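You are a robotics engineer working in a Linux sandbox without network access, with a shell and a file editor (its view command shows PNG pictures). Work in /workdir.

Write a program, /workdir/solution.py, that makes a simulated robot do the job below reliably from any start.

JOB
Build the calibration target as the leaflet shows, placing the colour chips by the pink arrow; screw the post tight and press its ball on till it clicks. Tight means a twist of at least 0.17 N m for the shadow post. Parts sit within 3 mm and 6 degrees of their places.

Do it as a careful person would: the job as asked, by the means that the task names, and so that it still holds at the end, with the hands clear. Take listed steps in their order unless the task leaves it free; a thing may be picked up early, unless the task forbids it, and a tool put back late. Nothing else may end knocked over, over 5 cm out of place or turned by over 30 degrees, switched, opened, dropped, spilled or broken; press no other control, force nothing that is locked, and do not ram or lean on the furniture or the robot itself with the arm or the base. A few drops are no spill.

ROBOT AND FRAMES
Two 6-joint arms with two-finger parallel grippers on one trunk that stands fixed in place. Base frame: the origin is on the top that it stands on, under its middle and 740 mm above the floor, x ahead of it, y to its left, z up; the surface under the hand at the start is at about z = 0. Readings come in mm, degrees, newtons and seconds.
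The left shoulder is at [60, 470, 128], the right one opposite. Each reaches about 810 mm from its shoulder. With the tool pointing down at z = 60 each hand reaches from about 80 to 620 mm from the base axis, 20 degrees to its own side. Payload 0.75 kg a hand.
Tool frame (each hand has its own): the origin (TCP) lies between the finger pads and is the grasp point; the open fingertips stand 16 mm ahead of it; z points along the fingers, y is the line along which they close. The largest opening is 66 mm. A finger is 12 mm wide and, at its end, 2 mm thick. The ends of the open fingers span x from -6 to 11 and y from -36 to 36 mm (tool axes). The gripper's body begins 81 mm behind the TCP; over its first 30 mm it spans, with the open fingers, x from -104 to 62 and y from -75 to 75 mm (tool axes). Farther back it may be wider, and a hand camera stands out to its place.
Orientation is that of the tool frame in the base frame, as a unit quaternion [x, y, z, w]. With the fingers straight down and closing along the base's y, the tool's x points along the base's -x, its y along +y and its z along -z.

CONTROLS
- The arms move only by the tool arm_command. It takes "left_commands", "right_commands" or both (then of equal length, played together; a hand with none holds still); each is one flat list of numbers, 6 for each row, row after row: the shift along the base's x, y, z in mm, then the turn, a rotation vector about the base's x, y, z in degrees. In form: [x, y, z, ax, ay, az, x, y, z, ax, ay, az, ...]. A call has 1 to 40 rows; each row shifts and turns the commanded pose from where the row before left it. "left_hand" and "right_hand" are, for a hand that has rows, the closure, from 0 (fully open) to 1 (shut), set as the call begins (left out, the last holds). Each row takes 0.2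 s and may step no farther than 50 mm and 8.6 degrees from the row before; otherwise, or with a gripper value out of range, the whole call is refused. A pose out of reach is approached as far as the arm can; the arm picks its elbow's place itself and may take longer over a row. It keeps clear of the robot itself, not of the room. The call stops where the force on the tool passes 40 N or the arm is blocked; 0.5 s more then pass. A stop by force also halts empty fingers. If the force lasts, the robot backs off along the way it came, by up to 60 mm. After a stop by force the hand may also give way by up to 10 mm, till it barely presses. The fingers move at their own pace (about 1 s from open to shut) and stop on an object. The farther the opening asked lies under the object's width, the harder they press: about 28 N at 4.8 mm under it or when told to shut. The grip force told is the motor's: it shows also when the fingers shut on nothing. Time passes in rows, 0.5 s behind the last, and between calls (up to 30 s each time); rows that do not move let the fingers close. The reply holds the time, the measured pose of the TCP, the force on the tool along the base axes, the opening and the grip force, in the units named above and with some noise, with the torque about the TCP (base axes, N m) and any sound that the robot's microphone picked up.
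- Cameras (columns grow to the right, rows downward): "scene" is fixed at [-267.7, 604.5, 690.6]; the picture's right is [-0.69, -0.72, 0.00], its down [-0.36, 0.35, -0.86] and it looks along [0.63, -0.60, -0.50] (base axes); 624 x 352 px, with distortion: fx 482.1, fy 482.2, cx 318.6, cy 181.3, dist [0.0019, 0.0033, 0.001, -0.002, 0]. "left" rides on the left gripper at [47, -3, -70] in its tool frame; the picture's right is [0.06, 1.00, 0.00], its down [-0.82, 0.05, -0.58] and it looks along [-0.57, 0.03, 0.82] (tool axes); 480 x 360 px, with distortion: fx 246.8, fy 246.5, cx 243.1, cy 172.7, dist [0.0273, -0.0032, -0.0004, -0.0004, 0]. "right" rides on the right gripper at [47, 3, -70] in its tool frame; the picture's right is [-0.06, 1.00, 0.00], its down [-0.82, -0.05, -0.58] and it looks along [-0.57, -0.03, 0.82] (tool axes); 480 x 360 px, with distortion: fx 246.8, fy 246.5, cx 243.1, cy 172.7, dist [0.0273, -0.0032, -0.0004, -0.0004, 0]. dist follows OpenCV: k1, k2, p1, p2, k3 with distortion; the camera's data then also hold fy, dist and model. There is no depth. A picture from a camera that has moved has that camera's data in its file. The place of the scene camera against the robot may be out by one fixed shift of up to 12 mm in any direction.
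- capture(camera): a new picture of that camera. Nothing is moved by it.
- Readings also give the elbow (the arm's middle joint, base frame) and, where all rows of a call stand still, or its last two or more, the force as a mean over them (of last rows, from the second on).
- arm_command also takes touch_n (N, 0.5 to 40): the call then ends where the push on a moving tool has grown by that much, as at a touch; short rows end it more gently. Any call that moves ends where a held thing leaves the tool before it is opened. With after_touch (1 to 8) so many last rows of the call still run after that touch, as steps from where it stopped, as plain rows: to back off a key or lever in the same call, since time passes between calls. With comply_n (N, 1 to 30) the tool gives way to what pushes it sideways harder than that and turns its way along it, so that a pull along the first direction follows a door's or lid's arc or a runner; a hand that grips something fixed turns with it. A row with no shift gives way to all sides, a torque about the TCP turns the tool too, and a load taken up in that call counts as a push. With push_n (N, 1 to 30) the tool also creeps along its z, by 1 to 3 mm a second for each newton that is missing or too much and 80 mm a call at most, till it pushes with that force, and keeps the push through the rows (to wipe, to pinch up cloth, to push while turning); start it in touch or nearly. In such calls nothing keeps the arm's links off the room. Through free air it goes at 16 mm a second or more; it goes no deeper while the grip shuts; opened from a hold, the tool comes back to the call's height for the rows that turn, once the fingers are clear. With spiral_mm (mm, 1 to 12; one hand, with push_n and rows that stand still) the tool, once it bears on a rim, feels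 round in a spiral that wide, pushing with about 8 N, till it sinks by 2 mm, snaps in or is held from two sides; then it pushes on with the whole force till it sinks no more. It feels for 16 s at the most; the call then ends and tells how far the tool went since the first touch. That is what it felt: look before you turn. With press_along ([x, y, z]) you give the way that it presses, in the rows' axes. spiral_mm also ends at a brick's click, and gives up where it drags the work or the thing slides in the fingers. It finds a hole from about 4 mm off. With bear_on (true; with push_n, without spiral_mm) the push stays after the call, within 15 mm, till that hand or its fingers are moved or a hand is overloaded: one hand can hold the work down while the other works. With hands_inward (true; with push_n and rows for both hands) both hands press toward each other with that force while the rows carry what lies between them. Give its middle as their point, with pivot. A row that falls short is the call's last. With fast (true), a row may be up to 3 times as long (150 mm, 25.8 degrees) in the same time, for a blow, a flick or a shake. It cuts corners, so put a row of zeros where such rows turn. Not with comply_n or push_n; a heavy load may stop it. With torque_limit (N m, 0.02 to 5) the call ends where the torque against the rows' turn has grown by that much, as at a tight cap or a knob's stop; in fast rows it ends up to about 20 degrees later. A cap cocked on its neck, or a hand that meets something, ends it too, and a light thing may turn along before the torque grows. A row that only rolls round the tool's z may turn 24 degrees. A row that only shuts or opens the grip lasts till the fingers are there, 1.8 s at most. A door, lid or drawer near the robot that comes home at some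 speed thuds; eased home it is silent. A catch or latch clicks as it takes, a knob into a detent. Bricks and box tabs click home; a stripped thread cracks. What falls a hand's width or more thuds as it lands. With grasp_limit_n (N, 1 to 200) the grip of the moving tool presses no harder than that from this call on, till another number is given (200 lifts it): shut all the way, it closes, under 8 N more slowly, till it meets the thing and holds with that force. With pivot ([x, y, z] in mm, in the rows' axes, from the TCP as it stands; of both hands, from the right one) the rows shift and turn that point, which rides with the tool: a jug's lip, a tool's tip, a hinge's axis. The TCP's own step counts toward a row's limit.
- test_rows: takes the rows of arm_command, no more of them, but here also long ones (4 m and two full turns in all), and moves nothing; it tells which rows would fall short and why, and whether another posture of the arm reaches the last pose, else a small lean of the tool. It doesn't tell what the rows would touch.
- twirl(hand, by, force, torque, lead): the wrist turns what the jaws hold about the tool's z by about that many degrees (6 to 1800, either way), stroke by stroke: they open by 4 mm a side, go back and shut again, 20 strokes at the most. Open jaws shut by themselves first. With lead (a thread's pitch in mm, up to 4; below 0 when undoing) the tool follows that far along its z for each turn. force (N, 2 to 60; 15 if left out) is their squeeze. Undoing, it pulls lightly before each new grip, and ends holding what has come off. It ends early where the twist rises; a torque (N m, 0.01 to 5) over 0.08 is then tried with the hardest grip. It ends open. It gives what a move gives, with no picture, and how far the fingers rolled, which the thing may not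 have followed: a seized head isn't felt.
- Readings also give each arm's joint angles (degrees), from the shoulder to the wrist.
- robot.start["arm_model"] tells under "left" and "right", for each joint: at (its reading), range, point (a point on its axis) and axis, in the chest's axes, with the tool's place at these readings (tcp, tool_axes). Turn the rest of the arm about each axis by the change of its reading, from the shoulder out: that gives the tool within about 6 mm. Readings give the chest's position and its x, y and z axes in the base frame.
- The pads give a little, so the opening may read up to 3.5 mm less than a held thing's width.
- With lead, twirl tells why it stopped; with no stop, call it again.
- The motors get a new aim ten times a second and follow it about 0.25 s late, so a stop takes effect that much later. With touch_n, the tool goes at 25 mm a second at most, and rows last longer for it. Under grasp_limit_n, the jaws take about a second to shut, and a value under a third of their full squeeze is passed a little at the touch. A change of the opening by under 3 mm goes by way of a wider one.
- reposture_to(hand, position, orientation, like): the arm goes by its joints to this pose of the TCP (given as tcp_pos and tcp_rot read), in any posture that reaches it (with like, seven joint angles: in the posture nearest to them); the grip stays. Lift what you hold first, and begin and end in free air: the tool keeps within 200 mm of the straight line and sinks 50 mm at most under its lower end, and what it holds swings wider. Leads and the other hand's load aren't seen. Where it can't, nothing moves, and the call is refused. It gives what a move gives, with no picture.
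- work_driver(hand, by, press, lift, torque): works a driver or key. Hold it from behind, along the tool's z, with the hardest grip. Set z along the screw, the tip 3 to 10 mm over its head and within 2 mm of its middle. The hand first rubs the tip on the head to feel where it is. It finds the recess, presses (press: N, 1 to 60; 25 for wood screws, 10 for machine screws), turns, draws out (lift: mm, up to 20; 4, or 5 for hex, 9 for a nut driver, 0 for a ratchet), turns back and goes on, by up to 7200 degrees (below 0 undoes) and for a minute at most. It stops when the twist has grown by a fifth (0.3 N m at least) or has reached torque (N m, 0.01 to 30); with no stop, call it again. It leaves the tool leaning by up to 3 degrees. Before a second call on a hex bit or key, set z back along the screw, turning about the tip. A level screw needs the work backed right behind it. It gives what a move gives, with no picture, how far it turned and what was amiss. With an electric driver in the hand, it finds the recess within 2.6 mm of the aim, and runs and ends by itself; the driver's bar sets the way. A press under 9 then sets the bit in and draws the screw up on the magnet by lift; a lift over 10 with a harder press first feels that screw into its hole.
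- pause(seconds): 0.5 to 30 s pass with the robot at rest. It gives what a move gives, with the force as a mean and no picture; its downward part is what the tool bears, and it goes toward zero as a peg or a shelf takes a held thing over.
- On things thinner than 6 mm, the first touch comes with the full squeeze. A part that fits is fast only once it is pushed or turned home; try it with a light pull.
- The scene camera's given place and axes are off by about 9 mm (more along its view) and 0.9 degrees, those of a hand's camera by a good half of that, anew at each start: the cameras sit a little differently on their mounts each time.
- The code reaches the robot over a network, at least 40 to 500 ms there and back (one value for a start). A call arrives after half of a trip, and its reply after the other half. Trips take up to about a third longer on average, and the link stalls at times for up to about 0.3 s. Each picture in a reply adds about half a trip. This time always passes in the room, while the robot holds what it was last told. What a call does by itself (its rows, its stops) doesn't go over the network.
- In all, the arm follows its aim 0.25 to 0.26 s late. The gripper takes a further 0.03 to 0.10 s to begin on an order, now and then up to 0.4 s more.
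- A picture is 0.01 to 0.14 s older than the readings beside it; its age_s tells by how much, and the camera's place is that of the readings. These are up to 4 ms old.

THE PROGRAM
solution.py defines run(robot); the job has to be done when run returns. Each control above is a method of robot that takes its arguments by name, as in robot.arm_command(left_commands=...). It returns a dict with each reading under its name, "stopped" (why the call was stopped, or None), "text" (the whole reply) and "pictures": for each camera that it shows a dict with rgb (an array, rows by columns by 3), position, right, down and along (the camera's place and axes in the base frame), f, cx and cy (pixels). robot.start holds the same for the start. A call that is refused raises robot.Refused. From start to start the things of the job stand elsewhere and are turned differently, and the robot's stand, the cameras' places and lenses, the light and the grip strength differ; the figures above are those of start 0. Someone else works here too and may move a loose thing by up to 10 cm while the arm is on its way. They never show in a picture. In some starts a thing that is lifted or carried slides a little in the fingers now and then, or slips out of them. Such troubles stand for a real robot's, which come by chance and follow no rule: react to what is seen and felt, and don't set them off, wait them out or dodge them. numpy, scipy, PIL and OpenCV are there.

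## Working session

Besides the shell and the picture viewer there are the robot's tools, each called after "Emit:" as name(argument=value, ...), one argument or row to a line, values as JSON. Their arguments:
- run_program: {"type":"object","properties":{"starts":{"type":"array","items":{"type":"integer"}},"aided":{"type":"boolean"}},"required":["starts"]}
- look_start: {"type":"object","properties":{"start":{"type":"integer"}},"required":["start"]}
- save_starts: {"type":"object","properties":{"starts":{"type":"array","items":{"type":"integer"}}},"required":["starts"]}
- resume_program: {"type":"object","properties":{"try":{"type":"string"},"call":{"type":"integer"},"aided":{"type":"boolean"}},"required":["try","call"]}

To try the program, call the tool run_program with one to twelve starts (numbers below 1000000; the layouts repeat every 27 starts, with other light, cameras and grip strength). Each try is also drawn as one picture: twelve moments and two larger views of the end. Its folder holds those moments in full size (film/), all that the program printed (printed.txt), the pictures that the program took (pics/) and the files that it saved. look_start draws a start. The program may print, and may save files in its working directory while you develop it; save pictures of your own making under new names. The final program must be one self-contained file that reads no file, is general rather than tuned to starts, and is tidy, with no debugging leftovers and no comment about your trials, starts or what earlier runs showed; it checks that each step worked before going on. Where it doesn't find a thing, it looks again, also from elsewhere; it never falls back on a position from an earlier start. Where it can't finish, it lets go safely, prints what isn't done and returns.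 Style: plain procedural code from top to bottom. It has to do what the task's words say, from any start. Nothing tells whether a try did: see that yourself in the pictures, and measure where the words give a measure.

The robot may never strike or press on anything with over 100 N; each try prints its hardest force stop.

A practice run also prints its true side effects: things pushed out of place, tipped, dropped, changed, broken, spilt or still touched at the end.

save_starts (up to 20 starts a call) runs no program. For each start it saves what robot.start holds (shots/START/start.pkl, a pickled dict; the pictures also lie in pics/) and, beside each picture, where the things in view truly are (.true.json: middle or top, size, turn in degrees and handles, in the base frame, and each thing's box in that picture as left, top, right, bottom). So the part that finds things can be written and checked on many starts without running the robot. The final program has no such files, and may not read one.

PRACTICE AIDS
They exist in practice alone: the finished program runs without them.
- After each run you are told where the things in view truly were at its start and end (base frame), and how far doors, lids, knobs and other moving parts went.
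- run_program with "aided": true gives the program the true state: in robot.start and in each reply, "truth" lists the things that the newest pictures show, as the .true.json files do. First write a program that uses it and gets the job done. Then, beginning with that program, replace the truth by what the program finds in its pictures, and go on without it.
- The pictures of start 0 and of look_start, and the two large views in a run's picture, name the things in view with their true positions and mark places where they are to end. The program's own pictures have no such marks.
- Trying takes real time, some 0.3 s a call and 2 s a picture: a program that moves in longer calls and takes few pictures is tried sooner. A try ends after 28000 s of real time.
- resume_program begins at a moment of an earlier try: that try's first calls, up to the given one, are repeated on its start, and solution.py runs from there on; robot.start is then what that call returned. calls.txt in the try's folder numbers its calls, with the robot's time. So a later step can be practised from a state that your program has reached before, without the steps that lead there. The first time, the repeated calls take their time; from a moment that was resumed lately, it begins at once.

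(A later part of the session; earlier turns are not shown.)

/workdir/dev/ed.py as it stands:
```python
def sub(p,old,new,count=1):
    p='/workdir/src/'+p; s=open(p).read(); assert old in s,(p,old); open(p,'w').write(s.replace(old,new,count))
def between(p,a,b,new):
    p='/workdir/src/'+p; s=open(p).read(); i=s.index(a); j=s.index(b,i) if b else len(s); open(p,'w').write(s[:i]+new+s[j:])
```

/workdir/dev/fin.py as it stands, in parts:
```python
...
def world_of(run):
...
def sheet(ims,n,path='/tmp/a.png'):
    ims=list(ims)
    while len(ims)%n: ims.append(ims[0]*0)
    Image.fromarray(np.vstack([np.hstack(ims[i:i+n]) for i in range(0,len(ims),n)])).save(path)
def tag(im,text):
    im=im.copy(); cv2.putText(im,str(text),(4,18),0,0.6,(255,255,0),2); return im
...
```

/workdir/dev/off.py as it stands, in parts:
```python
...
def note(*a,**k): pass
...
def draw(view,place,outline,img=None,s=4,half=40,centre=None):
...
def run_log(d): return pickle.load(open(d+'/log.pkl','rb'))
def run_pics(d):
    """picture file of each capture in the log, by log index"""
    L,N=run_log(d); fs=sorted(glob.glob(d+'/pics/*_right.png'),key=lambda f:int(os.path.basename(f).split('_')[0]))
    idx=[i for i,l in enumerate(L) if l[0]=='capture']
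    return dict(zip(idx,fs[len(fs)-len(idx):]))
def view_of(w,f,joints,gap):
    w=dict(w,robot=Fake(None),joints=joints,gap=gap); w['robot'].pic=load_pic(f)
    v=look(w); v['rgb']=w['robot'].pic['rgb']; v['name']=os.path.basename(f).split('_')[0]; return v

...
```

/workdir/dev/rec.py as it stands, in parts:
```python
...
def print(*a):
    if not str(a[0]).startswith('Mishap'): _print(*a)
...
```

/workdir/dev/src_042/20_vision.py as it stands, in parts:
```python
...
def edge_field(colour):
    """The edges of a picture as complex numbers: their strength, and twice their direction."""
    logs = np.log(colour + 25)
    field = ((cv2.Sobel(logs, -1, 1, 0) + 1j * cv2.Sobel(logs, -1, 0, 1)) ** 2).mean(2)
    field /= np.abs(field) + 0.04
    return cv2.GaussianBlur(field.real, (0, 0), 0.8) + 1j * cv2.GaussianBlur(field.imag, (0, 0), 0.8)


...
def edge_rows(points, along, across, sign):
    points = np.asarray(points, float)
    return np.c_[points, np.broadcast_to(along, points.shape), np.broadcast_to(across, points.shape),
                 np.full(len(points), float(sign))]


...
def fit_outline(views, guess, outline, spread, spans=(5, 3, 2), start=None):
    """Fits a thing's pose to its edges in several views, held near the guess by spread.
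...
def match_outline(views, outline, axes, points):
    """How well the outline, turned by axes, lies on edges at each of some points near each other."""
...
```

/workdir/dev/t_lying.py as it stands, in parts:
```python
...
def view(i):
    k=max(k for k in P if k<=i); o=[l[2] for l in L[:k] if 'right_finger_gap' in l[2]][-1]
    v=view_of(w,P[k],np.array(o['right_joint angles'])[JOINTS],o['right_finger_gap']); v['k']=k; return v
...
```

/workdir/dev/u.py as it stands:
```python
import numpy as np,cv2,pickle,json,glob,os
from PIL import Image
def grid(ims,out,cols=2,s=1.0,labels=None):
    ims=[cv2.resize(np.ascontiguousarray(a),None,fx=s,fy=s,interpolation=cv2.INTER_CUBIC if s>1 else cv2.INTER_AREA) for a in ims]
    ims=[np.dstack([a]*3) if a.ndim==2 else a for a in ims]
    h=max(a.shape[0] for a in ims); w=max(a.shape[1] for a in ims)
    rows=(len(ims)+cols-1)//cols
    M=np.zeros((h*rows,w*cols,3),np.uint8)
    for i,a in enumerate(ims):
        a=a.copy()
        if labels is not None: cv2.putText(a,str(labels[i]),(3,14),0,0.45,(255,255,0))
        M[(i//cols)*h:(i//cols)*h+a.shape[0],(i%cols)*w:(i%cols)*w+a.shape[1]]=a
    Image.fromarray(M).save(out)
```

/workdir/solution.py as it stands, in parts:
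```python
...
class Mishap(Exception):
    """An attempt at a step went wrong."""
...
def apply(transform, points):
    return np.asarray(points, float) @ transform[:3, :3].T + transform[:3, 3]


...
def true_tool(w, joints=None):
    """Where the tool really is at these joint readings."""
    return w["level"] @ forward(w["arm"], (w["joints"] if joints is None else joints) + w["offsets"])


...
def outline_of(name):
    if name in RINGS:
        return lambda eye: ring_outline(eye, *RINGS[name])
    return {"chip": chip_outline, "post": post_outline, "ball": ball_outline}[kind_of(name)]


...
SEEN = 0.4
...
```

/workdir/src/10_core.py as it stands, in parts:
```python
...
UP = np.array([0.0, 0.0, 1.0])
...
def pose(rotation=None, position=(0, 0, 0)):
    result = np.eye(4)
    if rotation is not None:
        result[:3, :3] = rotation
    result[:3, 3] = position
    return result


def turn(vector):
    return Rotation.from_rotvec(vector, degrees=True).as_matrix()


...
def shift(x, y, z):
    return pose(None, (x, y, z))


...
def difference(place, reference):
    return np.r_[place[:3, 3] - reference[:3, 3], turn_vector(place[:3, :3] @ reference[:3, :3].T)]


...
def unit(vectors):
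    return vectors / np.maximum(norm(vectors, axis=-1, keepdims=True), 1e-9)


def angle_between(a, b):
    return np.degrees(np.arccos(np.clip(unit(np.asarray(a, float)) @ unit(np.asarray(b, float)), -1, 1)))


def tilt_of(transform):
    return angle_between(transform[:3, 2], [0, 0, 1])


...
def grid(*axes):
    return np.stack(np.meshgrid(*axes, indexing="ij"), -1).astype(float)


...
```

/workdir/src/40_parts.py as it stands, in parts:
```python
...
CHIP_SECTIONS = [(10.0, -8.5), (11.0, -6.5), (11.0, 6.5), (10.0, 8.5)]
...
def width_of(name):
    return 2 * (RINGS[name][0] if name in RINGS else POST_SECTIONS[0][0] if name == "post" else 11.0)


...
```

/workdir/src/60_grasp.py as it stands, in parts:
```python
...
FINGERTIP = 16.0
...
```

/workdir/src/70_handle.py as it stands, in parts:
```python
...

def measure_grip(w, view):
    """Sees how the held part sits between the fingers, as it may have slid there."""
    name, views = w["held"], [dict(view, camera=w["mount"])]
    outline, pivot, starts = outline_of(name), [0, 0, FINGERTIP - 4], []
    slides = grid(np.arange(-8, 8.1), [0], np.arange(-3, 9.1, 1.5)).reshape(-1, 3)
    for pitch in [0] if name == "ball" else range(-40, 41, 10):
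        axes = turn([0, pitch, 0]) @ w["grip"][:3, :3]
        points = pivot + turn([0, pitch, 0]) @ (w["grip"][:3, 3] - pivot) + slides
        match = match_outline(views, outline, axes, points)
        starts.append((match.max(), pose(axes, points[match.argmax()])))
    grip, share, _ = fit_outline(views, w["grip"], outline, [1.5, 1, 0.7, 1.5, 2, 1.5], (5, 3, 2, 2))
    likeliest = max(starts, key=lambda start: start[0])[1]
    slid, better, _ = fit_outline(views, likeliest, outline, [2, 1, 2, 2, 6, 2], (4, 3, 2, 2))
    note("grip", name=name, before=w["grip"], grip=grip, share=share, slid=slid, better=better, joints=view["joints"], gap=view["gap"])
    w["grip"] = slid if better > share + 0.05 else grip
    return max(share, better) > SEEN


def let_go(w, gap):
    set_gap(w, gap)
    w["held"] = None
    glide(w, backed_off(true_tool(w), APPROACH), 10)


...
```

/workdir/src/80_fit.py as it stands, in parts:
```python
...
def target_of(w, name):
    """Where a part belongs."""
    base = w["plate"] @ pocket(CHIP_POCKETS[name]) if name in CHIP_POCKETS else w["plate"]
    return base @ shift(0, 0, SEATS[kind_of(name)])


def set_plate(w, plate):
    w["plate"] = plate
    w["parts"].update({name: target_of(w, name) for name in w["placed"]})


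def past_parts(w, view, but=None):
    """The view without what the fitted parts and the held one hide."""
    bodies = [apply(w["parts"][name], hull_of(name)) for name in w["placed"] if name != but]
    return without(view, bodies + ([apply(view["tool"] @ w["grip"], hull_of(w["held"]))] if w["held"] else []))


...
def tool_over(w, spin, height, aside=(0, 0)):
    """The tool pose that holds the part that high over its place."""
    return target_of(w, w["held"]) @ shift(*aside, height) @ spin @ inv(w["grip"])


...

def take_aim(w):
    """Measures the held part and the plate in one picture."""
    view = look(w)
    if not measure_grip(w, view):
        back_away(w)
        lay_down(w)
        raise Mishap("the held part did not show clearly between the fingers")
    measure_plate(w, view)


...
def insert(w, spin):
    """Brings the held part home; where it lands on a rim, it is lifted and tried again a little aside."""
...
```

View /tmp/a.png

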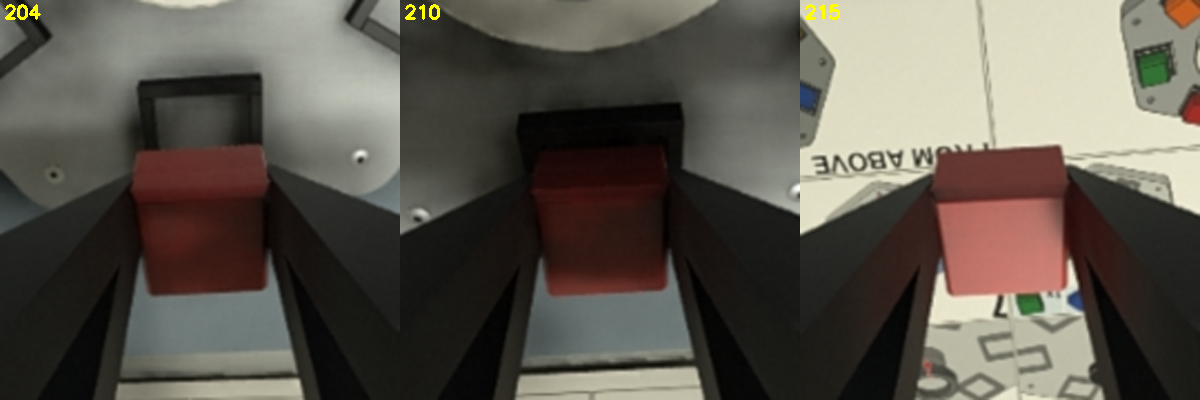

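```bash
cd /workdir; sed -n 204,218p runs/048_start159/calls.txt | cut -c1-200; cat > /tmp/p159.py <<'E'
import sys; sys.path.insert(0,'/workdir/dev')
from fin import *
import off
w,V=world_of('048_start159')
d='/workdir/runs/048_start159'
fs=sorted(glob.glob(d+'/pics/*_right.png'),key=lambda f:int(os.path.basename(f).split('_')[0])); fs=fs[len(fs)-len(V):]
by={v['call']:view_of(w,f,v['joints'],width_of('red chip')-1) for v,f in zip(V,fs) if v['call'] in (204,210,215,217,232,239,245)}
pickle.dump((w|{'robot':None},by),open('/tmp/W159.pkl','wb'))
w['placed']=['black ring','grey ring','white ring','yellow chip','orange chip']; set_plate(w,w['plate']); w['held']='red chip'
def nt(k,**n):
    if k=='grip': print('   fine',round(n['share'],2),difference(n['grip'],n['before']),'| slid',round(n['better'],2),difference(n['slid'],n['before']))
off.note=nt
v=by[204]; w['plate']=fit_outline([past_parts(dict(w,held=None),v)],w['plate'],plate_outline,[8,8,5,1,1,6],(14,10,7,5,3,2,2))[0]; set_plate(w,w['plate'])
w['grip']=inv(v['tool'])@target_of(w,'red chip')@shift(0,0,38); w['grip'][1,3]=0
for c in (204,204,210,215,217):
    print(c,'tool z',by[c]['tool'][:3,3],'tilt',180-tilt_of(by[c]['tool'])); measure_grip(w,by[c]); print('   ->',w['grip'][:3,3],angle_between(w['grip'][:3,2],-UP))
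E
python3 /tmp/p159.py; grep -n "FITTING_PITCH =" -A1 src/*.py; sed -n '/^def chip_outline/,/^$/p' src/40_parts.py
```

```text
204 409.2 s capture
205 411.7 s arm_command
206 413.9 s arm_command
207 416.0 s arm_command
208 418.1 s arm_command
209 420.4 s arm_command
210 420.6 s capture
211 423.7 s arm_command
212 425.8 s arm_command
213 428.0 s arm_command
214 429.9 s arm_command
215 430.1 s capture
216 434.6 s arm_command
217 434.8 s capture
218 437.2 s arm_command
204 tool z [ 416.02 -195.04   87.08] tilt 0.8580186031504695
   fine 0.69 [ 1.68 -0.15  0.42  0.02  3.81 -0.17] | slid 0.63 [ 1.59 -0.35  0.43  0.22 12.99 -0.28]
   -> [-1.77 -0.15 15.35] 3.2602973025002364
204 tool z [ 416.02 -195.04   87.08] tilt 0.8580186031504695
   fine 0.79 [ 0.06 -0.03  0.1   0.06  0.96 -0.23] | slid 0.81 [ 0.03 -0.03  0.16  0.08  1.29 -0.3 ]
   -> [-1.71 -0.18 15.44] 4.192345976972593
210 tool z [ 414.52 -196.12   53.9 ] tilt 13.249317306623311
   fine 0.77 [-0.05  0.46  0.05  0.01  0.04  0.08] | slid 0.53 [  2.45   0.    -3.33  -0.09 -40.98   0.53]
   -> [-1.76  0.28 15.49] 4.230872415119372
215 tool z [ 410.53 -196.67  130.34] tilt 56.11633469037774
   fine 0.75 [-0.21 -0.24  0.09 -0.18  0.65 -0.01] | slid 0.75 [-0.32 -0.23  0.3  -0.19  0.68  0.08]
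   -> [-1.97  0.04 15.58] 4.901085355017291
217 tool z [ 379.95 -370.01   59.42] tilt 14.682002897901697
   fine 0.82 [ 0.06  0.03  0.11  0.11 -0.52 -0.21] | slid 0.82 [ 0.03  0.03  0.17  0.12 -0.73 -0.22]
   -> [-1.9   0.07 15.69] 4.372258899794797
src/60_grasp.py:9:FITTING_PITCH = {"ring": 16, "chip": 16, "post": 5, "ball": 9}
src/60_grasp.py-10-RIGHTING_TILT = {"ring": 24, "chip": 32, "post": 16, "ball": 24}
def chip_outline(eye):
    facing = np.einsum("ij,ikj->ik", eye - CHIP_EDGES[:, 0], CHIP_EDGES[:, 2:]) > 0
    edges = CHIP_EDGES[facing.any(1)]
    return edge_rows(edges[:, 0], edges[:, 1], edges[:, 2] + edges[:, 3], 0)
```

```bash
cd /workdir; cat > /tmp/g1.py <<'E'
import sys; sys.path.insert(0,'/workdir/dev')
from off import *
R=[];tot=0
for d in sorted(glob.glob('/workdir/runs/0[34]*_start*')):
    if not os.path.exists(d+'/log.pkl'): continue
    L,N=run_log(d)
    for i,k,n in N:
        if k=='grip':
            tot+=1
            if n['better']>n['share']+0.05:
                e=difference(n['slid'],n['grip'])
                if abs(e[4])>4 or norm(e[:3])>2: R.append((os.path.basename(d),i,n['name'][:6],round(n['share'],2),round(n['better'],2),np.round(e[[0,2,4]],1).tolist()))
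print(tot,len(R))
for r in R: print(*r)
E
python3 /tmp/g1.py | cut -c1-90; sed -n '/^def rate_grasps/,/^def choose_grasp/p' src/60_grasp.py; sed -n '/^def grip_pose/,/^$/p' src/60_grasp.py
```

```text
1286 88
030_start27 163 orange 0.45 0.62 [-0.8, 2.1, 1.1]
030_start27 234 purple 0.63 0.77 [-0.9, 1.6, 8.6]
030_start27 252 blue c 0.51 0.59 [0.2, -0.4, 9.6]
030_start27 259 blue c 0.74 0.81 [0.4, -0.4, -8.6]
030_start27 278 green  0.42 0.63 [-1.0, 3.4, -4.8]
030_start27 286 green  0.56 0.66 [0.3, -1.1, 8.1]
030_start29 125 orange 0.15 0.53 [-3.7, -2.4, 8.5]
030_start29 177 red ch 0.61 0.68 [-0.6, 0.9, 8.4]
030_start29 200 purple 0.55 0.63 [-0.5, 0.8, 9.6]
030_start31 172 orange 0.59 0.67 [-0.7, 0.9, 8.1]
030_start33 272 green  0.64 0.73 [0.3, -0.7, 9.4]
030_start33 275 green  0.68 0.79 [-0.0, 0.4, -9.6]
030_start39 138 orange 0.0 0.78 [-3.4, -1.7, 0.4]
030_start41 191 blue c 0.66 0.71 [-0.9, 2.2, 0.7]
030_start42 181 red ch 0.02 0.84 [-6.6, -3.0, 0.8]
030_start42 220 purple 0.61 0.72 [-0.2, 0.1, 8.3]
030_start48 232 blue c 0.66 0.73 [-0.2, 0.1, 8.2]
030_start49 169 orange 0.25 0.69 [-4.7, 2.8, -1.0]
030_start49 192 red ch 0.12 0.55 [-4.4, 3.1, -0.7]
033_start28 145 red ch 0.55 0.67 [0.9, -1.8, 9.6]
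033_start28 148 red ch 0.59 0.93 [-0.8, 1.7, -9.5]
033_start28 187 purple 0.64 0.69 [-0.4, 0.5, 8.3]
033_start36 161 red ch 0.56 0.61 [0.1, -2.1, -11.1]
033_start39 232 green  0.67 0.76 [-0.0, 1.1, 4.2]
033_start59 136 orange 0.48 0.64 [-0.6, 0.8, 7.6]
033_start64 164 red ch 0.63 0.7 [-1.3, 1.6, -0.9]
033_start65 131 yellow 0.34 0.68 [-2.2, 0.0, -0.1]
033_start70 145 orange 0.39 0.57 [-5.8, 0.5, 8.6]
033_start70 220 purple 0.58 0.69 [-0.4, 0.3, 8.5]
033_start73 141 red ch 0.38 0.51 [-1.7, 2.1, -0.2]
033_start73 200 blue c 0.58 0.69 [-0.8, 1.1, 8.3]
033_start73 205 blue c 0.71 0.87 [0.2, -0.0, -8.6]
033_start73 369 ball 0.68 0.89 [-1.2, 2.0, -0.0]
033_start77 136 orange 0.58 0.66 [-0.4, 0.4, 8.4]
033_start78 176 red ch 0.48 0.79 [-0.2, 0.5, 6.8]
033_start78 178 red ch 0.55 0.61 [-0.4, -1.5, -9.7]
034_start107 222 red ch 0.73 0.81 [-0.9, 1.8, 0.2]
034_start107 267 purple 0.63 0.69 [-0.3, 0.1, 8.8]
034_start107 270 purple 0.73 0.79 [-0.4, 0.9, -8.8]
034_start81 44 black  0.41 0.71 [-0.3, -3.6, -11.9]
034_start81 64 grey r 0.63 0.7 [1.4, -1.7, 1.9]
034_start81 199 red ch 0.44 0.73 [-2.0, 0.1, 8.9]
034_start81 203 red ch 0.62 0.85 [0.1, 0.3, -8.4]
034_start81 270 blue c 0.68 0.74 [0.5, -0.9, -7.9]
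034_start83 45 black  0.66 0.74 [-1.6, 2.1, 1.0]
034_start83 266 blue c 0.45 0.62 [-0.8, 1.8, 9.8]
034_start85 187 red ch 0.76 0.84 [1.7, -2.1, 6.3]
034_start85 265 blue c 0.63 0.76 [-1.9, 4.4, 1.0]
034_start87 149 orange 0.64 0.71 [-0.8, 1.3, 8.4]
034_start87 153 orange 0.76 0.91 [0.6, -0.9, -8.5]
034_start87 159 orange 0.48 0.8 [0.1, 4.7, 10.3]
034_start89 45 black  0.59 0.72 [-1.3, 2.1, -1.1]
034_start89 54 black  0.68 0.81 [0.7, -1.1, 4.8]
034_start89 112 white  0.36 0.84 [-0.7, 3.0, 1.0]
034_start89 278 blue c 0.73 0.82 [-1.9, -0.3, -10.4]
034_start89 280 blue c 0.5 0.71 [2.3, -2.1, 2.5]
034_start89 328 green  0.5 0.61 [1.0, -1.9, -1.4]
034_start89 356 green  0.5 0.61 [1.1, 9.6, -25.8]
034_start89 358 green  0.39 0.77 [1.7, 8.5, -9.3]
034_start89 362 green  0.45 0.6 [-3.6, 5.1, -20.6]
034_start99 208 red ch 0.51 0.69 [-0.3, -0.8, -9.0]
034_start99 248 purple 0.62 0.68 [-0.4, 0.6, 7.6]
045_start28 41 orange 0.6 0.67 [1.7, -2.4, -27.9]
045_start28 98 purple 0.57 0.92 [-1.3, 0.9, -12.3]
045_start28 142 green  0.6 0.66 [-8.3, 2.4, -31.6]
046_start122 423 blue c 0.57 0.65 [-2.1, 1.4, 2.3]
046_start122 497 green  0.54 0.64 [-1.8, 0.8, -16.3]
046_start122 500 green  0.53 0.69 [2.6, -2.8, 0.5]
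046_start122 536 green  0.64 0.8 [0.1, -2.2, -18.5]
046_start122 544 green  0.65 0.72 [-1.0, 2.7, -1.0]
046_start123 106 yellow 0.54 0.65 [-0.9, 1.5, 9.0]
046_start123 113 yellow 0.58 0.79 [0.3, -0.0, -8.2]
046_start123 159 orange 0.49 0.6 [1.8, -2.3, 8.3]
046_start123 162 orange 0.53 0.85 [-1.1, 2.8, -7.6]
046_start123 246 red ch 0.71 0.77 [-0.9, 1.4, 8.3]
046_start123 346 green  0.59 0.78 [-0.9, 2.4, -6.7]
046_start129 175 orange 0.62 0.67 [-1.5, 2.1, -1.2]
046_start129 221 orange 0.67 0.74 [-0.3, 0.3, 8.5]
046_start129 338 purple 0.37 0.44 [-0.0, 1.5, 1.5]
046_start129 383 purple 0.5 0.74 [0.2, -0.3, -6.9]
046_start129 416 blue c 0.62 0.68 [-0.3, 0.3, 8.5]
046_start129 494 green  0.59 0.86 [0.3, 0.1, -7.3]
046_start130 155 orange 0.16 0.61 [-4.7, 2.6, -0.5]
046_start130 178 orange 0.36 0.47 [-5.2, 2.1, -28.0]
046_start130 179 orange 0.47 0.59 [-3.2, 2.9, -8.6]
046_start130 215 red ch 0.14 0.7 [-4.0, 2.0, -0.5]
046_start130 277 purple 0.53 0.87 [-1.1, -2.0, -9.9]
046_start130 297 blue c 0.62 0.69 [-0.5, 0.7, 8.5]
def rate_grasps(w, tools, gap, least=1.0):
    back = -np.array(tools)[:, :3, 2]
    return rate_poses(w, tools, gap, [back * 20, back * APPROACH, UP * 30], least)


def grip_pose(name, pitch):
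    """The tool's pose in a part's frame, closing along its y."""
    axes = hand_down(0, pitch)
    middle = UP * np.mean(POST_SECTIONS[0][1:]) if name == "post" else np.zeros(3)
    depth = GRIP_REACH[kind_of(name)] + (2.5 if kind_of(name) == "chip" and abs(pitch) > FITTING_PITCH["chip"] else 0.0)
    return pose(axes, middle - axes[:, 2] * (FINGERTIP - depth))


def spins_of(name):
    return [yawed(angle) for angle in range(0, 360, 90 if kind_of(name) == "chip" else 15)]


def symmetries_of(name):
    return spins_of(name) + [FLIP @ spin for spin in spins_of(name) if kind_of(name) in ("chip", "ring")]


def turned_like(name, place, model):
    """The same pose, written with the axes that are nearest to a model's."""
    if name == "ball":
        return pose(model[:3, :3], place[:3, 3])
    place = max((place @ symmetry for symmetry in symmetries_of(name)),
                key=lambda option: np.trace(inv(model)[:3, :3] @ option[:3, :3]))
    return place if kind_of(name) == "chip" else place @ yawed(to_six(inv(place) @ model)[5])


def grounded(w, name):
    """The world with a part set on the ground, which is known less well than the part's own height."""
    sunk = -ground_distance(w, apply(w["parts"][name], hull_of(name))).min()
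    return dict(w, parts={**w["parts"], name: shift(0, 0, np.clip(sunk, -1, 3)) @ w["parts"][name]})


def choose_grasp(w, name, failed):
def grip_pose(name, pitch):
    """The tool's pose in a part's frame, closing along its y."""
    axes = hand_down(0, pitch)
    middle = UP * np.mean(POST_SECTIONS[0][1:]) if name == "post" else np.zeros(3)
    depth = GRIP_REACH[kind_of(name)] + (2.5 if kind_of(name) == "chip" and abs(pitch) > FITTING_PITCH["chip"] else 0.0)
    return pose(axes, middle - axes[:, 2] * (FINGERTIP - depth))
```

```bash
cd /workdir; cat > /tmp/g2.py <<'E'
import sys; sys.path.insert(0,'/workdir/dev')
from fin import *
ims=[]
for run,i in (('034_start107',267),('033_start73',200),('033_start28',145),('046_start123',106)):
    d='/workdir/runs/'+run; L,N=run_log(d); P=run_pics(d)
    w=pickle.load(open(d+'/w_ready.pkl','rb')) if os.path.exists(d+'/w_ready.pkl') else pickle.load(open(d+'/w_black.pkl','rb'))
    n=[n for j,k,n in N if k=='grip' and j==i][0]; f=P[max(j for j in P if j<=i)]
    v=view_of(w,f,n['joints'],n['gap']); v=dict(v,camera=w['mount']); bright=np.uint8(255*(v['rgb']/255.)**0.6)
    ims.append([tag(draw(v,n[k],chip_outline,bright,s=4,half=48),f"{run[4:]} {k} {n[s]:.2f}") for k,s in (('grip','share'),('slid','better'))])
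    print(run,n['before'][:3,3],n['grip'][:3,3],n['slid'][:3,3],difference(n['grip'],n['before']),difference(n['slid'],n['before']))
sheet([p[0] for p in ims]+[p[1] for p in ims],4)
E
python3 /tmp/g2.py; sed -n '/^CHIP_/p' src/40_parts.py; sed -n '/^def box_edges/,/^$/p' src/40_parts.py; sed -n 1,50p src/40_parts.py
```

```text
034_start107 [-0.67  0.4  14.84] [-0.6   0.15 14.95] [-0.87  0.52 15.05] [ 0.07 -0.25  0.11 -0.    0.5  -0.11] [-0.21  0.12  0.21  0.01  9.33  0.26]
033_start73 [-0.59  0.   12.27] [-0.42  0.34 12.7 ] [-1.22 -0.33 13.81] [ 0.17  0.34  0.44 -0.35  0.5   0.58] [-0.63 -0.33  1.55 -0.13  8.81  0.32]
033_start28 [ 2.11  0.   13.97] [ 2.19  0.03 14.03] [ 3.1  -0.34 12.25] [ 0.08  0.03  0.06  0.15  0.74 -0.14] [ 0.99 -0.34 -1.72  0.14 10.34 -0.3 ]
046_start123 [-1.01  0.   13.51] [-0.62  0.47 13.72] [-1.5  -0.16 15.2 ] [ 0.39  0.47  0.21  0.2   1.59 -0.17] [-0.49 -0.16  1.69 -0.04 10.57 -0.12]
CHIP_POCKETS = {"yellow chip": 4, "orange chip": 0, "red chip": 2, "purple chip": 5, "blue chip": 3, "green chip": 1}
CHIP_SECTIONS = [(10.0, -8.5), (11.0, -6.5), (11.0, 6.5), (10.0, 8.5)]
CHIP_EDGES = chip_edges()


# ---------------------------------------------------------------- the parts and their shapes
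#
# A part's frame has its origin at the part's middle and its z up as the part is fitted.

RINGS = {"black ring": (13.9, 4.3), "grey ring": (21.4, 14.35), "white ring": (29.0, 21.8)}
CHIP_POCKETS = {"yellow chip": 4, "orange chip": 0, "red chip": 2, "purple chip": 5, "blue chip": 3, "green chip": 1}
HUES = {"red chip": 2, "orange chip": 22, "yellow chip": 47, "green chip": 124, "blue chip": 223,
        "purple chip": 272, "ball": 44}
ORDER = [*RINGS, *CHIP_POCKETS, "post", "ball"]
CHIP_SECTIONS = [(10.0, -8.5), (11.0, -6.5), (11.0, 6.5), (10.0, 8.5)]
POST_SECTIONS = [(12.0, -31.5, -17.5), (5.5, -17.5, 24.5), (3.0, 24.5, 31.5)]
BALL_RADIUS = 11.0
HALF_HEIGHT = {"ring": 6.5, "chip": 8.5, "post": 31.5, "ball": 9.0}
LYING_TILT = {"ring": 0, "chip": 90, "post": 99, "ball": 0}
SEATS = {"ring": 6.5, "chip": 8.5, "post": 44.5, "ball": 78.0}


def kind_of(name):
    return name.split()[-1]


def width_of(name):
    return 2 * (RINGS[name][0] if name in RINGS else POST_SECTIONS[0][0] if name == "post" else 11.0)


def rim_edges(radius, z, count, eye=None):
    """Points of a circle about z; given the eye, only of the half that faces it."""
    out = circle(count)
    rows = edge_rows(out * radius + UP * z, np.cross(UP, out), out, 0)
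    return rows if eye is None else rows[(unit(eye - rows[:, :3]) * out).sum(1) > 0.25]


def flank_edges(radius, bottom, top, count, eye, sign=0):
    bearing, spread = np.arctan2(eye[1], eye[0]), np.arccos(min(radius / norm(eye[:2]), 1))
    rows = []
    for angle in (bearing - spread, bearing + spread):
        out = np.array([np.cos(angle), np.sin(angle), 0])
        rows.append(edge_rows(out * radius + np.outer(np.linspace(bottom, top, count + 2)[1:-1], UP), UP, out, sign))
    return np.vstack(rows)


def ring_outline(eye, outer, inner):
    near = np.copysign(HALF_HEIGHT["ring"], eye[2])
    rows = [rim_edges(outer, near, 32), rim_edges(inner, near, 12 if inner < 10 else 24),
            rim_edges(outer, -near, 16, eye)]
    if norm(eye[:2]) > 0.5 * abs(eye[2]):
        rows.append(flank_edges(outer, -near, near, 2, eye))
    return np.vstack(rows)
```

View /tmp/a.png

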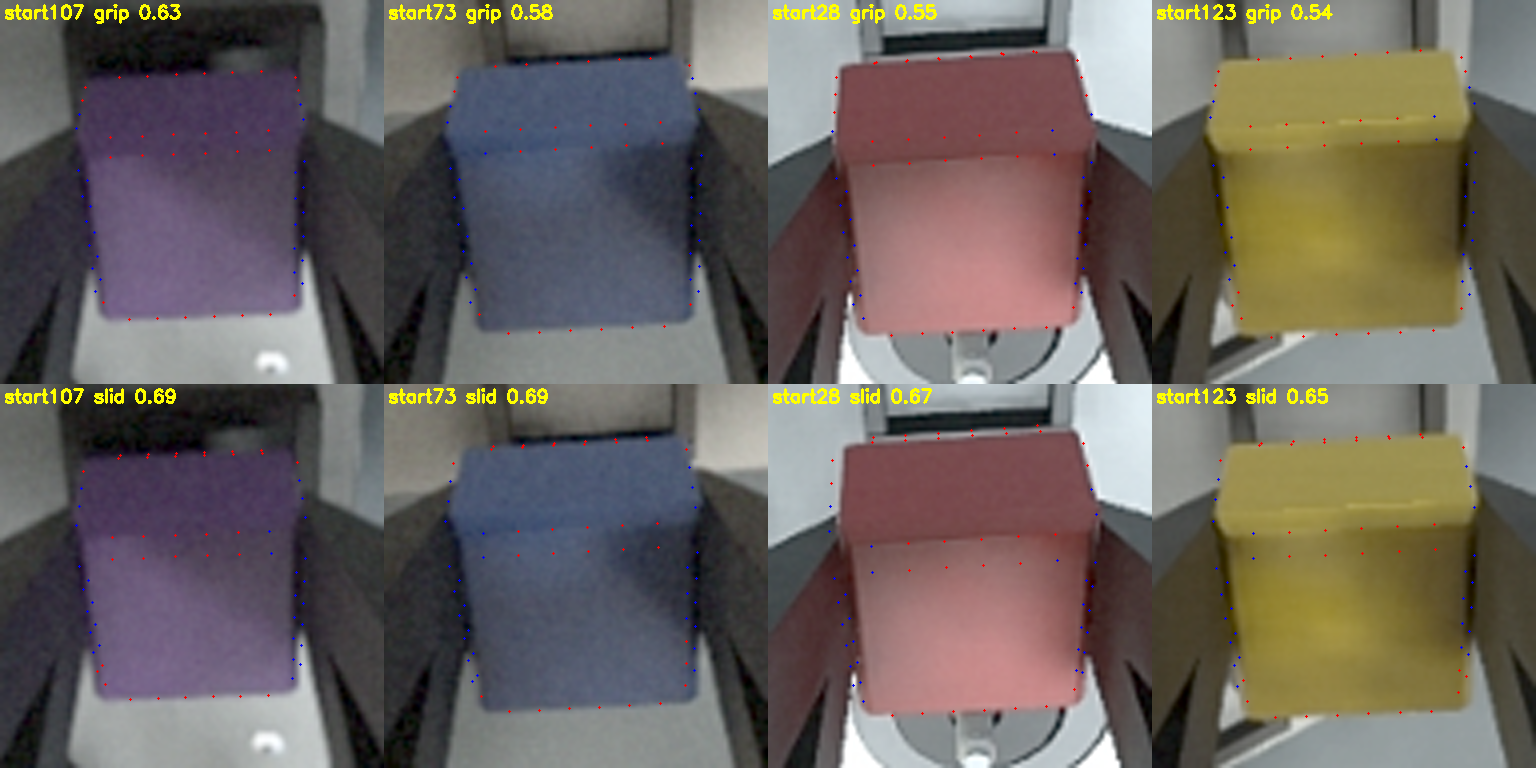

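```bash
cd /workdir; sed -n '/^def chip_edges/,/^CHIP_EDGES/p' src/40_parts.py; cat > /tmp/g3.py <<'E'
import sys; sys.path.insert(0,'/workdir/dev')
from fin import *
S=[]
for d in sorted(glob.glob('/workdir/runs/03[034]_start*'))+sorted(glob.glob('/workdir/runs/046_start*')):
    if not os.path.exists(d+'/log.pkl'): continue
    f=[x for x in (d+'/w_ready.pkl',d+'/w_black.pkl') if os.path.exists(x)]
    if not f: continue
    w=pickle.load(open(f[0],'rb')); L,N=run_log(d); P=run_pics(d); cur=None
    for i,k,n in N:
        if k=='closed': cur=dict(run=os.path.basename(d),name=n['name'],views=[],i=i) if 'chip' in n['name'] and n['gap']<23.5 else None; S+= [cur] if cur else []
        elif k in('sunk','mishap','rest'): cur=None
        elif k=='grip' and cur is not None and len(cur['views'])<3:
            v=view_of(w,P[max(j for j in P if j<=i)],n['joints'],n['gap'])
            cur['views'].append({a:b for a,b in v.items() if a not in('colour','grey','edges')}); cur.setdefault('grip',n['before']); cur['mount']=w['mount']
S=[s for s in S if s['views']]; print(len(S),sum(len(s['views']) for s in S))
pickle.dump(S,open('/tmp/grips.pkl','wb'))
E
python3 /tmp/g3.py; ls -la /tmp/grips.pkl
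```

```text
def chip_edges():
    """Points along a chip's edges, with the edge's direction and the normals of its two faces."""
    normals = [-UP] + [unit(np.array([z1 - z0, 0, half0 - half1]))
                       for (half0, z0), (half1, z1) in zip(CHIP_SECTIONS[:-1], CHIP_SECTIONS[1:])] + [UP]
    rows = [[half, y, z, 0, 1, 0, *below, *above]
            for (half, z), below, above in zip(CHIP_SECTIONS, normals, normals[1:])
            for y in np.linspace(-7.5, 7.5, 6)]
    rows += [[11, 11, z, 0, 0, 1, 1, 0, 0, 0, 1, 0] for z in np.linspace(-4.5, 4.5, 4)]
    return np.vstack([np.reshape(rows, (-1, 4, 3)) @ turn([0, 0, 90 * side]).T for side in range(4)])


CHIP_EDGES = chip_edges()
289 654
-rw-r--r-- 1 agent agent 452541924 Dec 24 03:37 /tmp/grips.pkl
```

```bash
cd /workdir; cat > /tmp/g4.py <<'E'
import sys; sys.path.insert(0,'/workdir/dev')
from fin import *
import off, time
from multiprocessing import Pool
S=pickle.load(open('/tmp/grips.pkl','rb'))
def prep(v):
    v=dict(v); v['colour']=cv2.GaussianBlur(np.asarray(v['rgb'],np.float32),(0,0),0.7); v['edges']=edge_field(v['colour']); return v
def width_edges():
    normals=[-20*UP]+[np.array([z1-z0,0,h0-h1]) for (h0,z0),(h1,z1) in zip(CHIP_SECTIONS[:-1],CHIP_SECTIONS[1:])]+[20*UP]
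    rows=[[h,y,z,0,1,0,*b,*a] for (h,z),b,a in zip(CHIP_SECTIONS,normals,normals[1:]) for y in np.linspace(-7.5,7.5,6)]
    rows+=[[11,11,z,0,0,1,22,0,0,0,22,0] for z in np.linspace(-4.5,4.5,4)]
    return np.vstack([np.reshape(rows,(-1,4,3))@turn([0,0,90*s]).T for s in range(4)])
E2=width_edges()
def outl(least):
    def f(eye):
        e=E2[(np.einsum("ij,ikj->ik",unit(eye-E2[:,0]),E2[:,2:])>least).any(1)]
        return edge_rows(e[:,0],e[:,1],e[:,2]+e[:,3],0)
    return f
def measure(grip0,view,mount,outline,top,pen):
    views=[dict(view,camera=mount)]; pivot=[0,0,FINGERTIP-4]; starts=[]
    slides=grid(np.arange(-8,8.1),[0],np.arange(-3,9.1,1.5)).reshape(-1,3)
    for pitch in range(-40,41,10):
        axes=turn([0,pitch,0])@grip0[:3,:3]; points=pivot+turn([0,pitch,0])@(grip0[:3,3]-pivot)+slides
        m=match_outline(views,outline,axes,points); starts.append((m.max(),pose(axes,points[m.argmax()])))
    grip,share,_=fit_outline(views,grip0,outline,[1.5,1,.7,1.5,2,1.5],(5,3,2,2)); best=(share+.05,grip,share)
    for _,st in sorted(starts,key=lambda s:-s[0])[:top]:
        p,s,_=fit_outline(views,st,outline,[2,1,2,2,6,2],(4,3,2,2)); sc=s-pen*min(abs(difference(p,grip0)[4]),25)
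        if sc>best[0]: best=(sc,p,s)
    return best[1],best[2]
CONF=eval(sys.argv[1])
def one(k):
    s=S[k]; V=[prep(v) for v in s['views']]; rng=np.random.default_rng(k); out=[]
    kick=[(rng.choice([-1,1])*rng.uniform(8,30),rng.uniform(-2,2),rng.uniform(-2,2)),(0,rng.uniform(-5,5),rng.uniform(-3,2))]
    for least,top,pen in CONF:
        o=outl(least); g=s['grip']; e=[]; sh=[]
        for v in V:
            g,x=measure(g,v,s['mount'],o,top,pen); e.append(difference(g,s['grip'])[4]); sh.append(x)
        ref=s['grip']
        for v in V: ref=fit_outline([dict(v,camera=s['mount'])],ref if ref is not s['grip'] else g,o,[1.5,1,.7,1.5,2,1.5],(3,2,2))[0]
        rec=[]
        for a,dx,dz in kick:
            pv=shift(0,0,FINGERTIP-4); g0=shift(dx,0,dz)@pv@pose(turn([0,a,0]))@inv(pv)@ref
            r=difference(measure(g0,V[-1],s['mount'],o,top,pen)[0],ref); rec.append((r[4],r[0]))
        out.append((e,sh,rec))
    return out
with Pool(2) as p: R=p.map(one,range(len(S)),8)
for c,conf in enumerate(CONF):
    e=np.abs(np.concatenate([r[c][0] for r in R])); sh=np.concatenate([r[c][1] for r in R]); rec=np.abs([r[c][2] for r in R])
    print(conf,'steady: >6deg',(e>6).sum(),'>15',(e>15).sum(),'of',len(e),'share p1,p5,p50',np.percentile(sh,[1,5,50]),'| pivot missed',(rec[:,0,0]>5).sum(),'>15',(rec[:,0,0]>15).sum(),'| slide missed',((rec[:,1,0]>5)|(rec[:,1,1]>1)).sum(),'of',len(rec))
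E
time OMP_NUM_THREADS=1 OPENBLAS_NUM_THREADS=1 python3 /tmp/g4.py "[(0,1,0),(0.5,1,0),(0.8,1,0),(0.5,3,0),(0.5,3,0.004),(0.8,3,0.004)]"
```

```text
(0, 1, 0) steady: >6deg 63 >15 4 of 654 share p1,p5,p50 [0.52 0.6  0.75] | pivot missed 122 >15 23 | slide missed 72 of 289
(0.5, 1, 0) steady: >6deg 32 >15 7 of 654 share p1,p5,p50 [0.48 0.58 0.75] | pivot missed 96 >15 35 | slide missed 47 of 289
(0.8, 1, 0) steady: >6deg 43 >15 6 of 654 share p1,p5,p50 [0.52 0.61 0.76] | pivot missed 78 >15 28 | slide missed 43 of 289
(0.5, 3, 0) steady: >6deg 55 >15 4 of 654 share p1,p5,p50 [0.55 0.61 0.76] | pivot missed 53 >15 10 | slide missed 29 of 289
(0.5, 3, 0.004) steady: >6deg 37 >15 1 of 654 share p1,p5,p50 [0.53 0.61 0.76] | pivot missed 69 >15 10 | slide missed 18 of 289
(0.8, 3, 0.004) steady: >6deg 30 >15 5 of 654 share p1,p5,p50 [0.55 0.61 0.77] | pivot missed 65 >15 12 | slide missed 17 of 289
real	1m39.194s
user	3m11.857s
sys	0m1.721s
```

```bash
cd /workdir; sed -i 's/sc=s-pen\*min(abs(difference(p,grip0)\[4\]),25)/sc=s-min(pen[0]*abs(difference(p,grip0)[4]),pen[1])/' /tmp/g4.py; cat >> /tmp/g4.py <<'E'
c=len(CONF)-1
print([(S[k]['run'],S[k]['i'],S[k]['name'][:3],np.round(r[c][0]).tolist()) for k,r in enumerate(R) if np.abs(r[c][0]).max()>6])
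E
time OMP_NUM_THREADS=1 OPENBLAS_NUM_THREADS=1 python3 /tmp/g4.py "[(0,3,(0.012,0.1)),(0.65,2,(0.012,0.1)),(0.65,3,(0.008,0.12)),(0.8,3,(0.012,0.1)),(0.65,3,(0.012,0.1))]"
```

```text
(0, 3, (0.012, 0.1)) steady: >6deg 17 >15 2 of 654 share p1,p5,p50 [0.53 0.6  0.75] | pivot missed 83 >15 8 | slide missed 20 of 289
(0.65, 2, (0.012, 0.1)) steady: >6deg 22 >15 5 of 654 share p1,p5,p50 [0.52 0.6  0.75] | pivot missed 75 >15 15 | slide missed 23 of 289
(0.65, 3, (0.008, 0.12)) steady: >6deg 30 >15 0 of 654 share p1,p5,p50 [0.54 0.61 0.76] | pivot missed 78 >15 15 | slide missed 13 of 289
(0.8, 3, (0.012, 0.1)) steady: >6deg 20 >15 4 of 654 share p1,p5,p50 [0.54 0.61 0.76] | pivot missed 68 >15 12 | slide missed 9 of 289
(0.65, 3, (0.012, 0.1)) steady: >6deg 22 >15 0 of 654 share p1,p5,p50 [0.53 0.61 0.76] | pivot missed 75 >15 12 | slide missed 12 of 289
[('030_start27', 275, 'gre', [6.0, 7.0, 7.0]), ('030_start36', 155, 'red', [9.0, 8.0]), ('033_start36', 157, 'red', [0.0, 9.0]), ('033_start39', 230, 'gre', [3.0, -6.0]), ('033_start78', 174, 'red', [8.0, 7.0]), ('034_start81', 196, 'red', [10.0, 0.0, 3.0]), ('034_start99', 204, 'red', [3.0, -9.0]), ('046_start122', 490, 'gre', [-0.0, -10.0, -10.0]), ('046_start129', 380, 'pur', [-8.0, -7.0]), ('046_start129', 491, 'gre', [-8.0, -8.0]), ('046_start130', 175, 'ora', [-11.0, -12.0, -13.0]), ('046_start130', 274, 'pur', [-9.0, -9.0])]
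real	1m28.680s
user	2m50.293s
sys	0m1.712s
```

```bash
cd /workdir; python3 - <<'E'
import sys; sys.path.insert(0,'dev')
from ed import *
between('70_handle.py','def measure_grip(','def let_go(','''def measure_grip(w, view):
    """Sees how the held part sits between the fingers; a slide, and more so a tilt, has to show clearly."""
    name, views = w["held"], [dict(view, camera=w["mount"])]
    outline, pivot, starts = outline_of(name), [0, 0, FINGERTIP - 4], []
    slides = grid(np.arange(-8, 8.1), [0], np.arange(-3, 9.1, 1.5)).reshape(-1, 3)
    for pitch in [0] if name == "ball" else range(-40, 41, 10):
        axes = turn([0, pitch, 0]) @ w["grip"][:3, :3]
        points = pivot + turn([0, pitch, 0]) @ (w["grip"][:3, 3] - pivot) + slides
        match = match_outline(views, outline, axes, points)
        starts.append((match.max(), pose(axes, points[match.argmax()])))
    grip, share, _ = fit_outline(views, w["grip"], outline, [1.5, 1, 0.7, 1.5, 2, 1.5], (5, 3, 2, 2))
    fits = [(share, share, grip)]
    for _, start in sorted(starts, key=lambda start: -start[0])[:3]:
        grip, share, _ = fit_outline(views, start, outline, [2, 1, 2, 2, 6, 2], (4, 3, 2, 2))
        fits.append((share - 0.05 - min(0.012 * abs(difference(grip, w["grip"])[4]), 0.1), share, grip))
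    note("grip", name=name, before=w["grip"], grip=fits[0][2], share=fits[0][1], slid=max(fits, key=lambda fit: fit[0])[2], better=max(fits, key=lambda fit: fit[0])[1], joints=view["joints"], gap=view["gap"])
    w["grip"] = max(fits, key=lambda fit: fit[0])[2]
    return max(fit[1] for fit in fits) > SEEN


''')
sub('80_fit.py','''        take_aim(w)
        miss = apply(''','''        take_aim(w)
        if norm(difference(tool_over(w, spin, height), true_tool(w))[3:]) > 12:
            raise Mishap("the held part seems to have tipped between the fingers")
        miss = apply(''')
E
python3 dev/final.py; cp solution.py dev/solution_049.py; sed -n '/^def line_up/,/^def slide_home/p' solution.py
```

```text
undefined set()
1858 lines
def line_up(w, spin, height, aside):
    """Brings the foot of the held part over the middle of its place."""
    foot = -UP * HALF_HEIGHT[kind_of(w["held"])]
    for _ in range(3):
        arrive(w, tool_over(w, spin, height, aside), -w["plate"][:3, 2], apply(w["grip"], foot), 0.55)
        take_aim(w)
        if norm(difference(tool_over(w, spin, height), true_tool(w))[3:]) > 12:
            raise Mishap("the held part seems to have tipped between the fingers")
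        miss = apply(inv(target_of(w, w["held"])) @ true_tool(w) @ w["grip"], foot)[:2] - aside
        if norm(miss) < 0.8:
            break


def slide_home(w):
```

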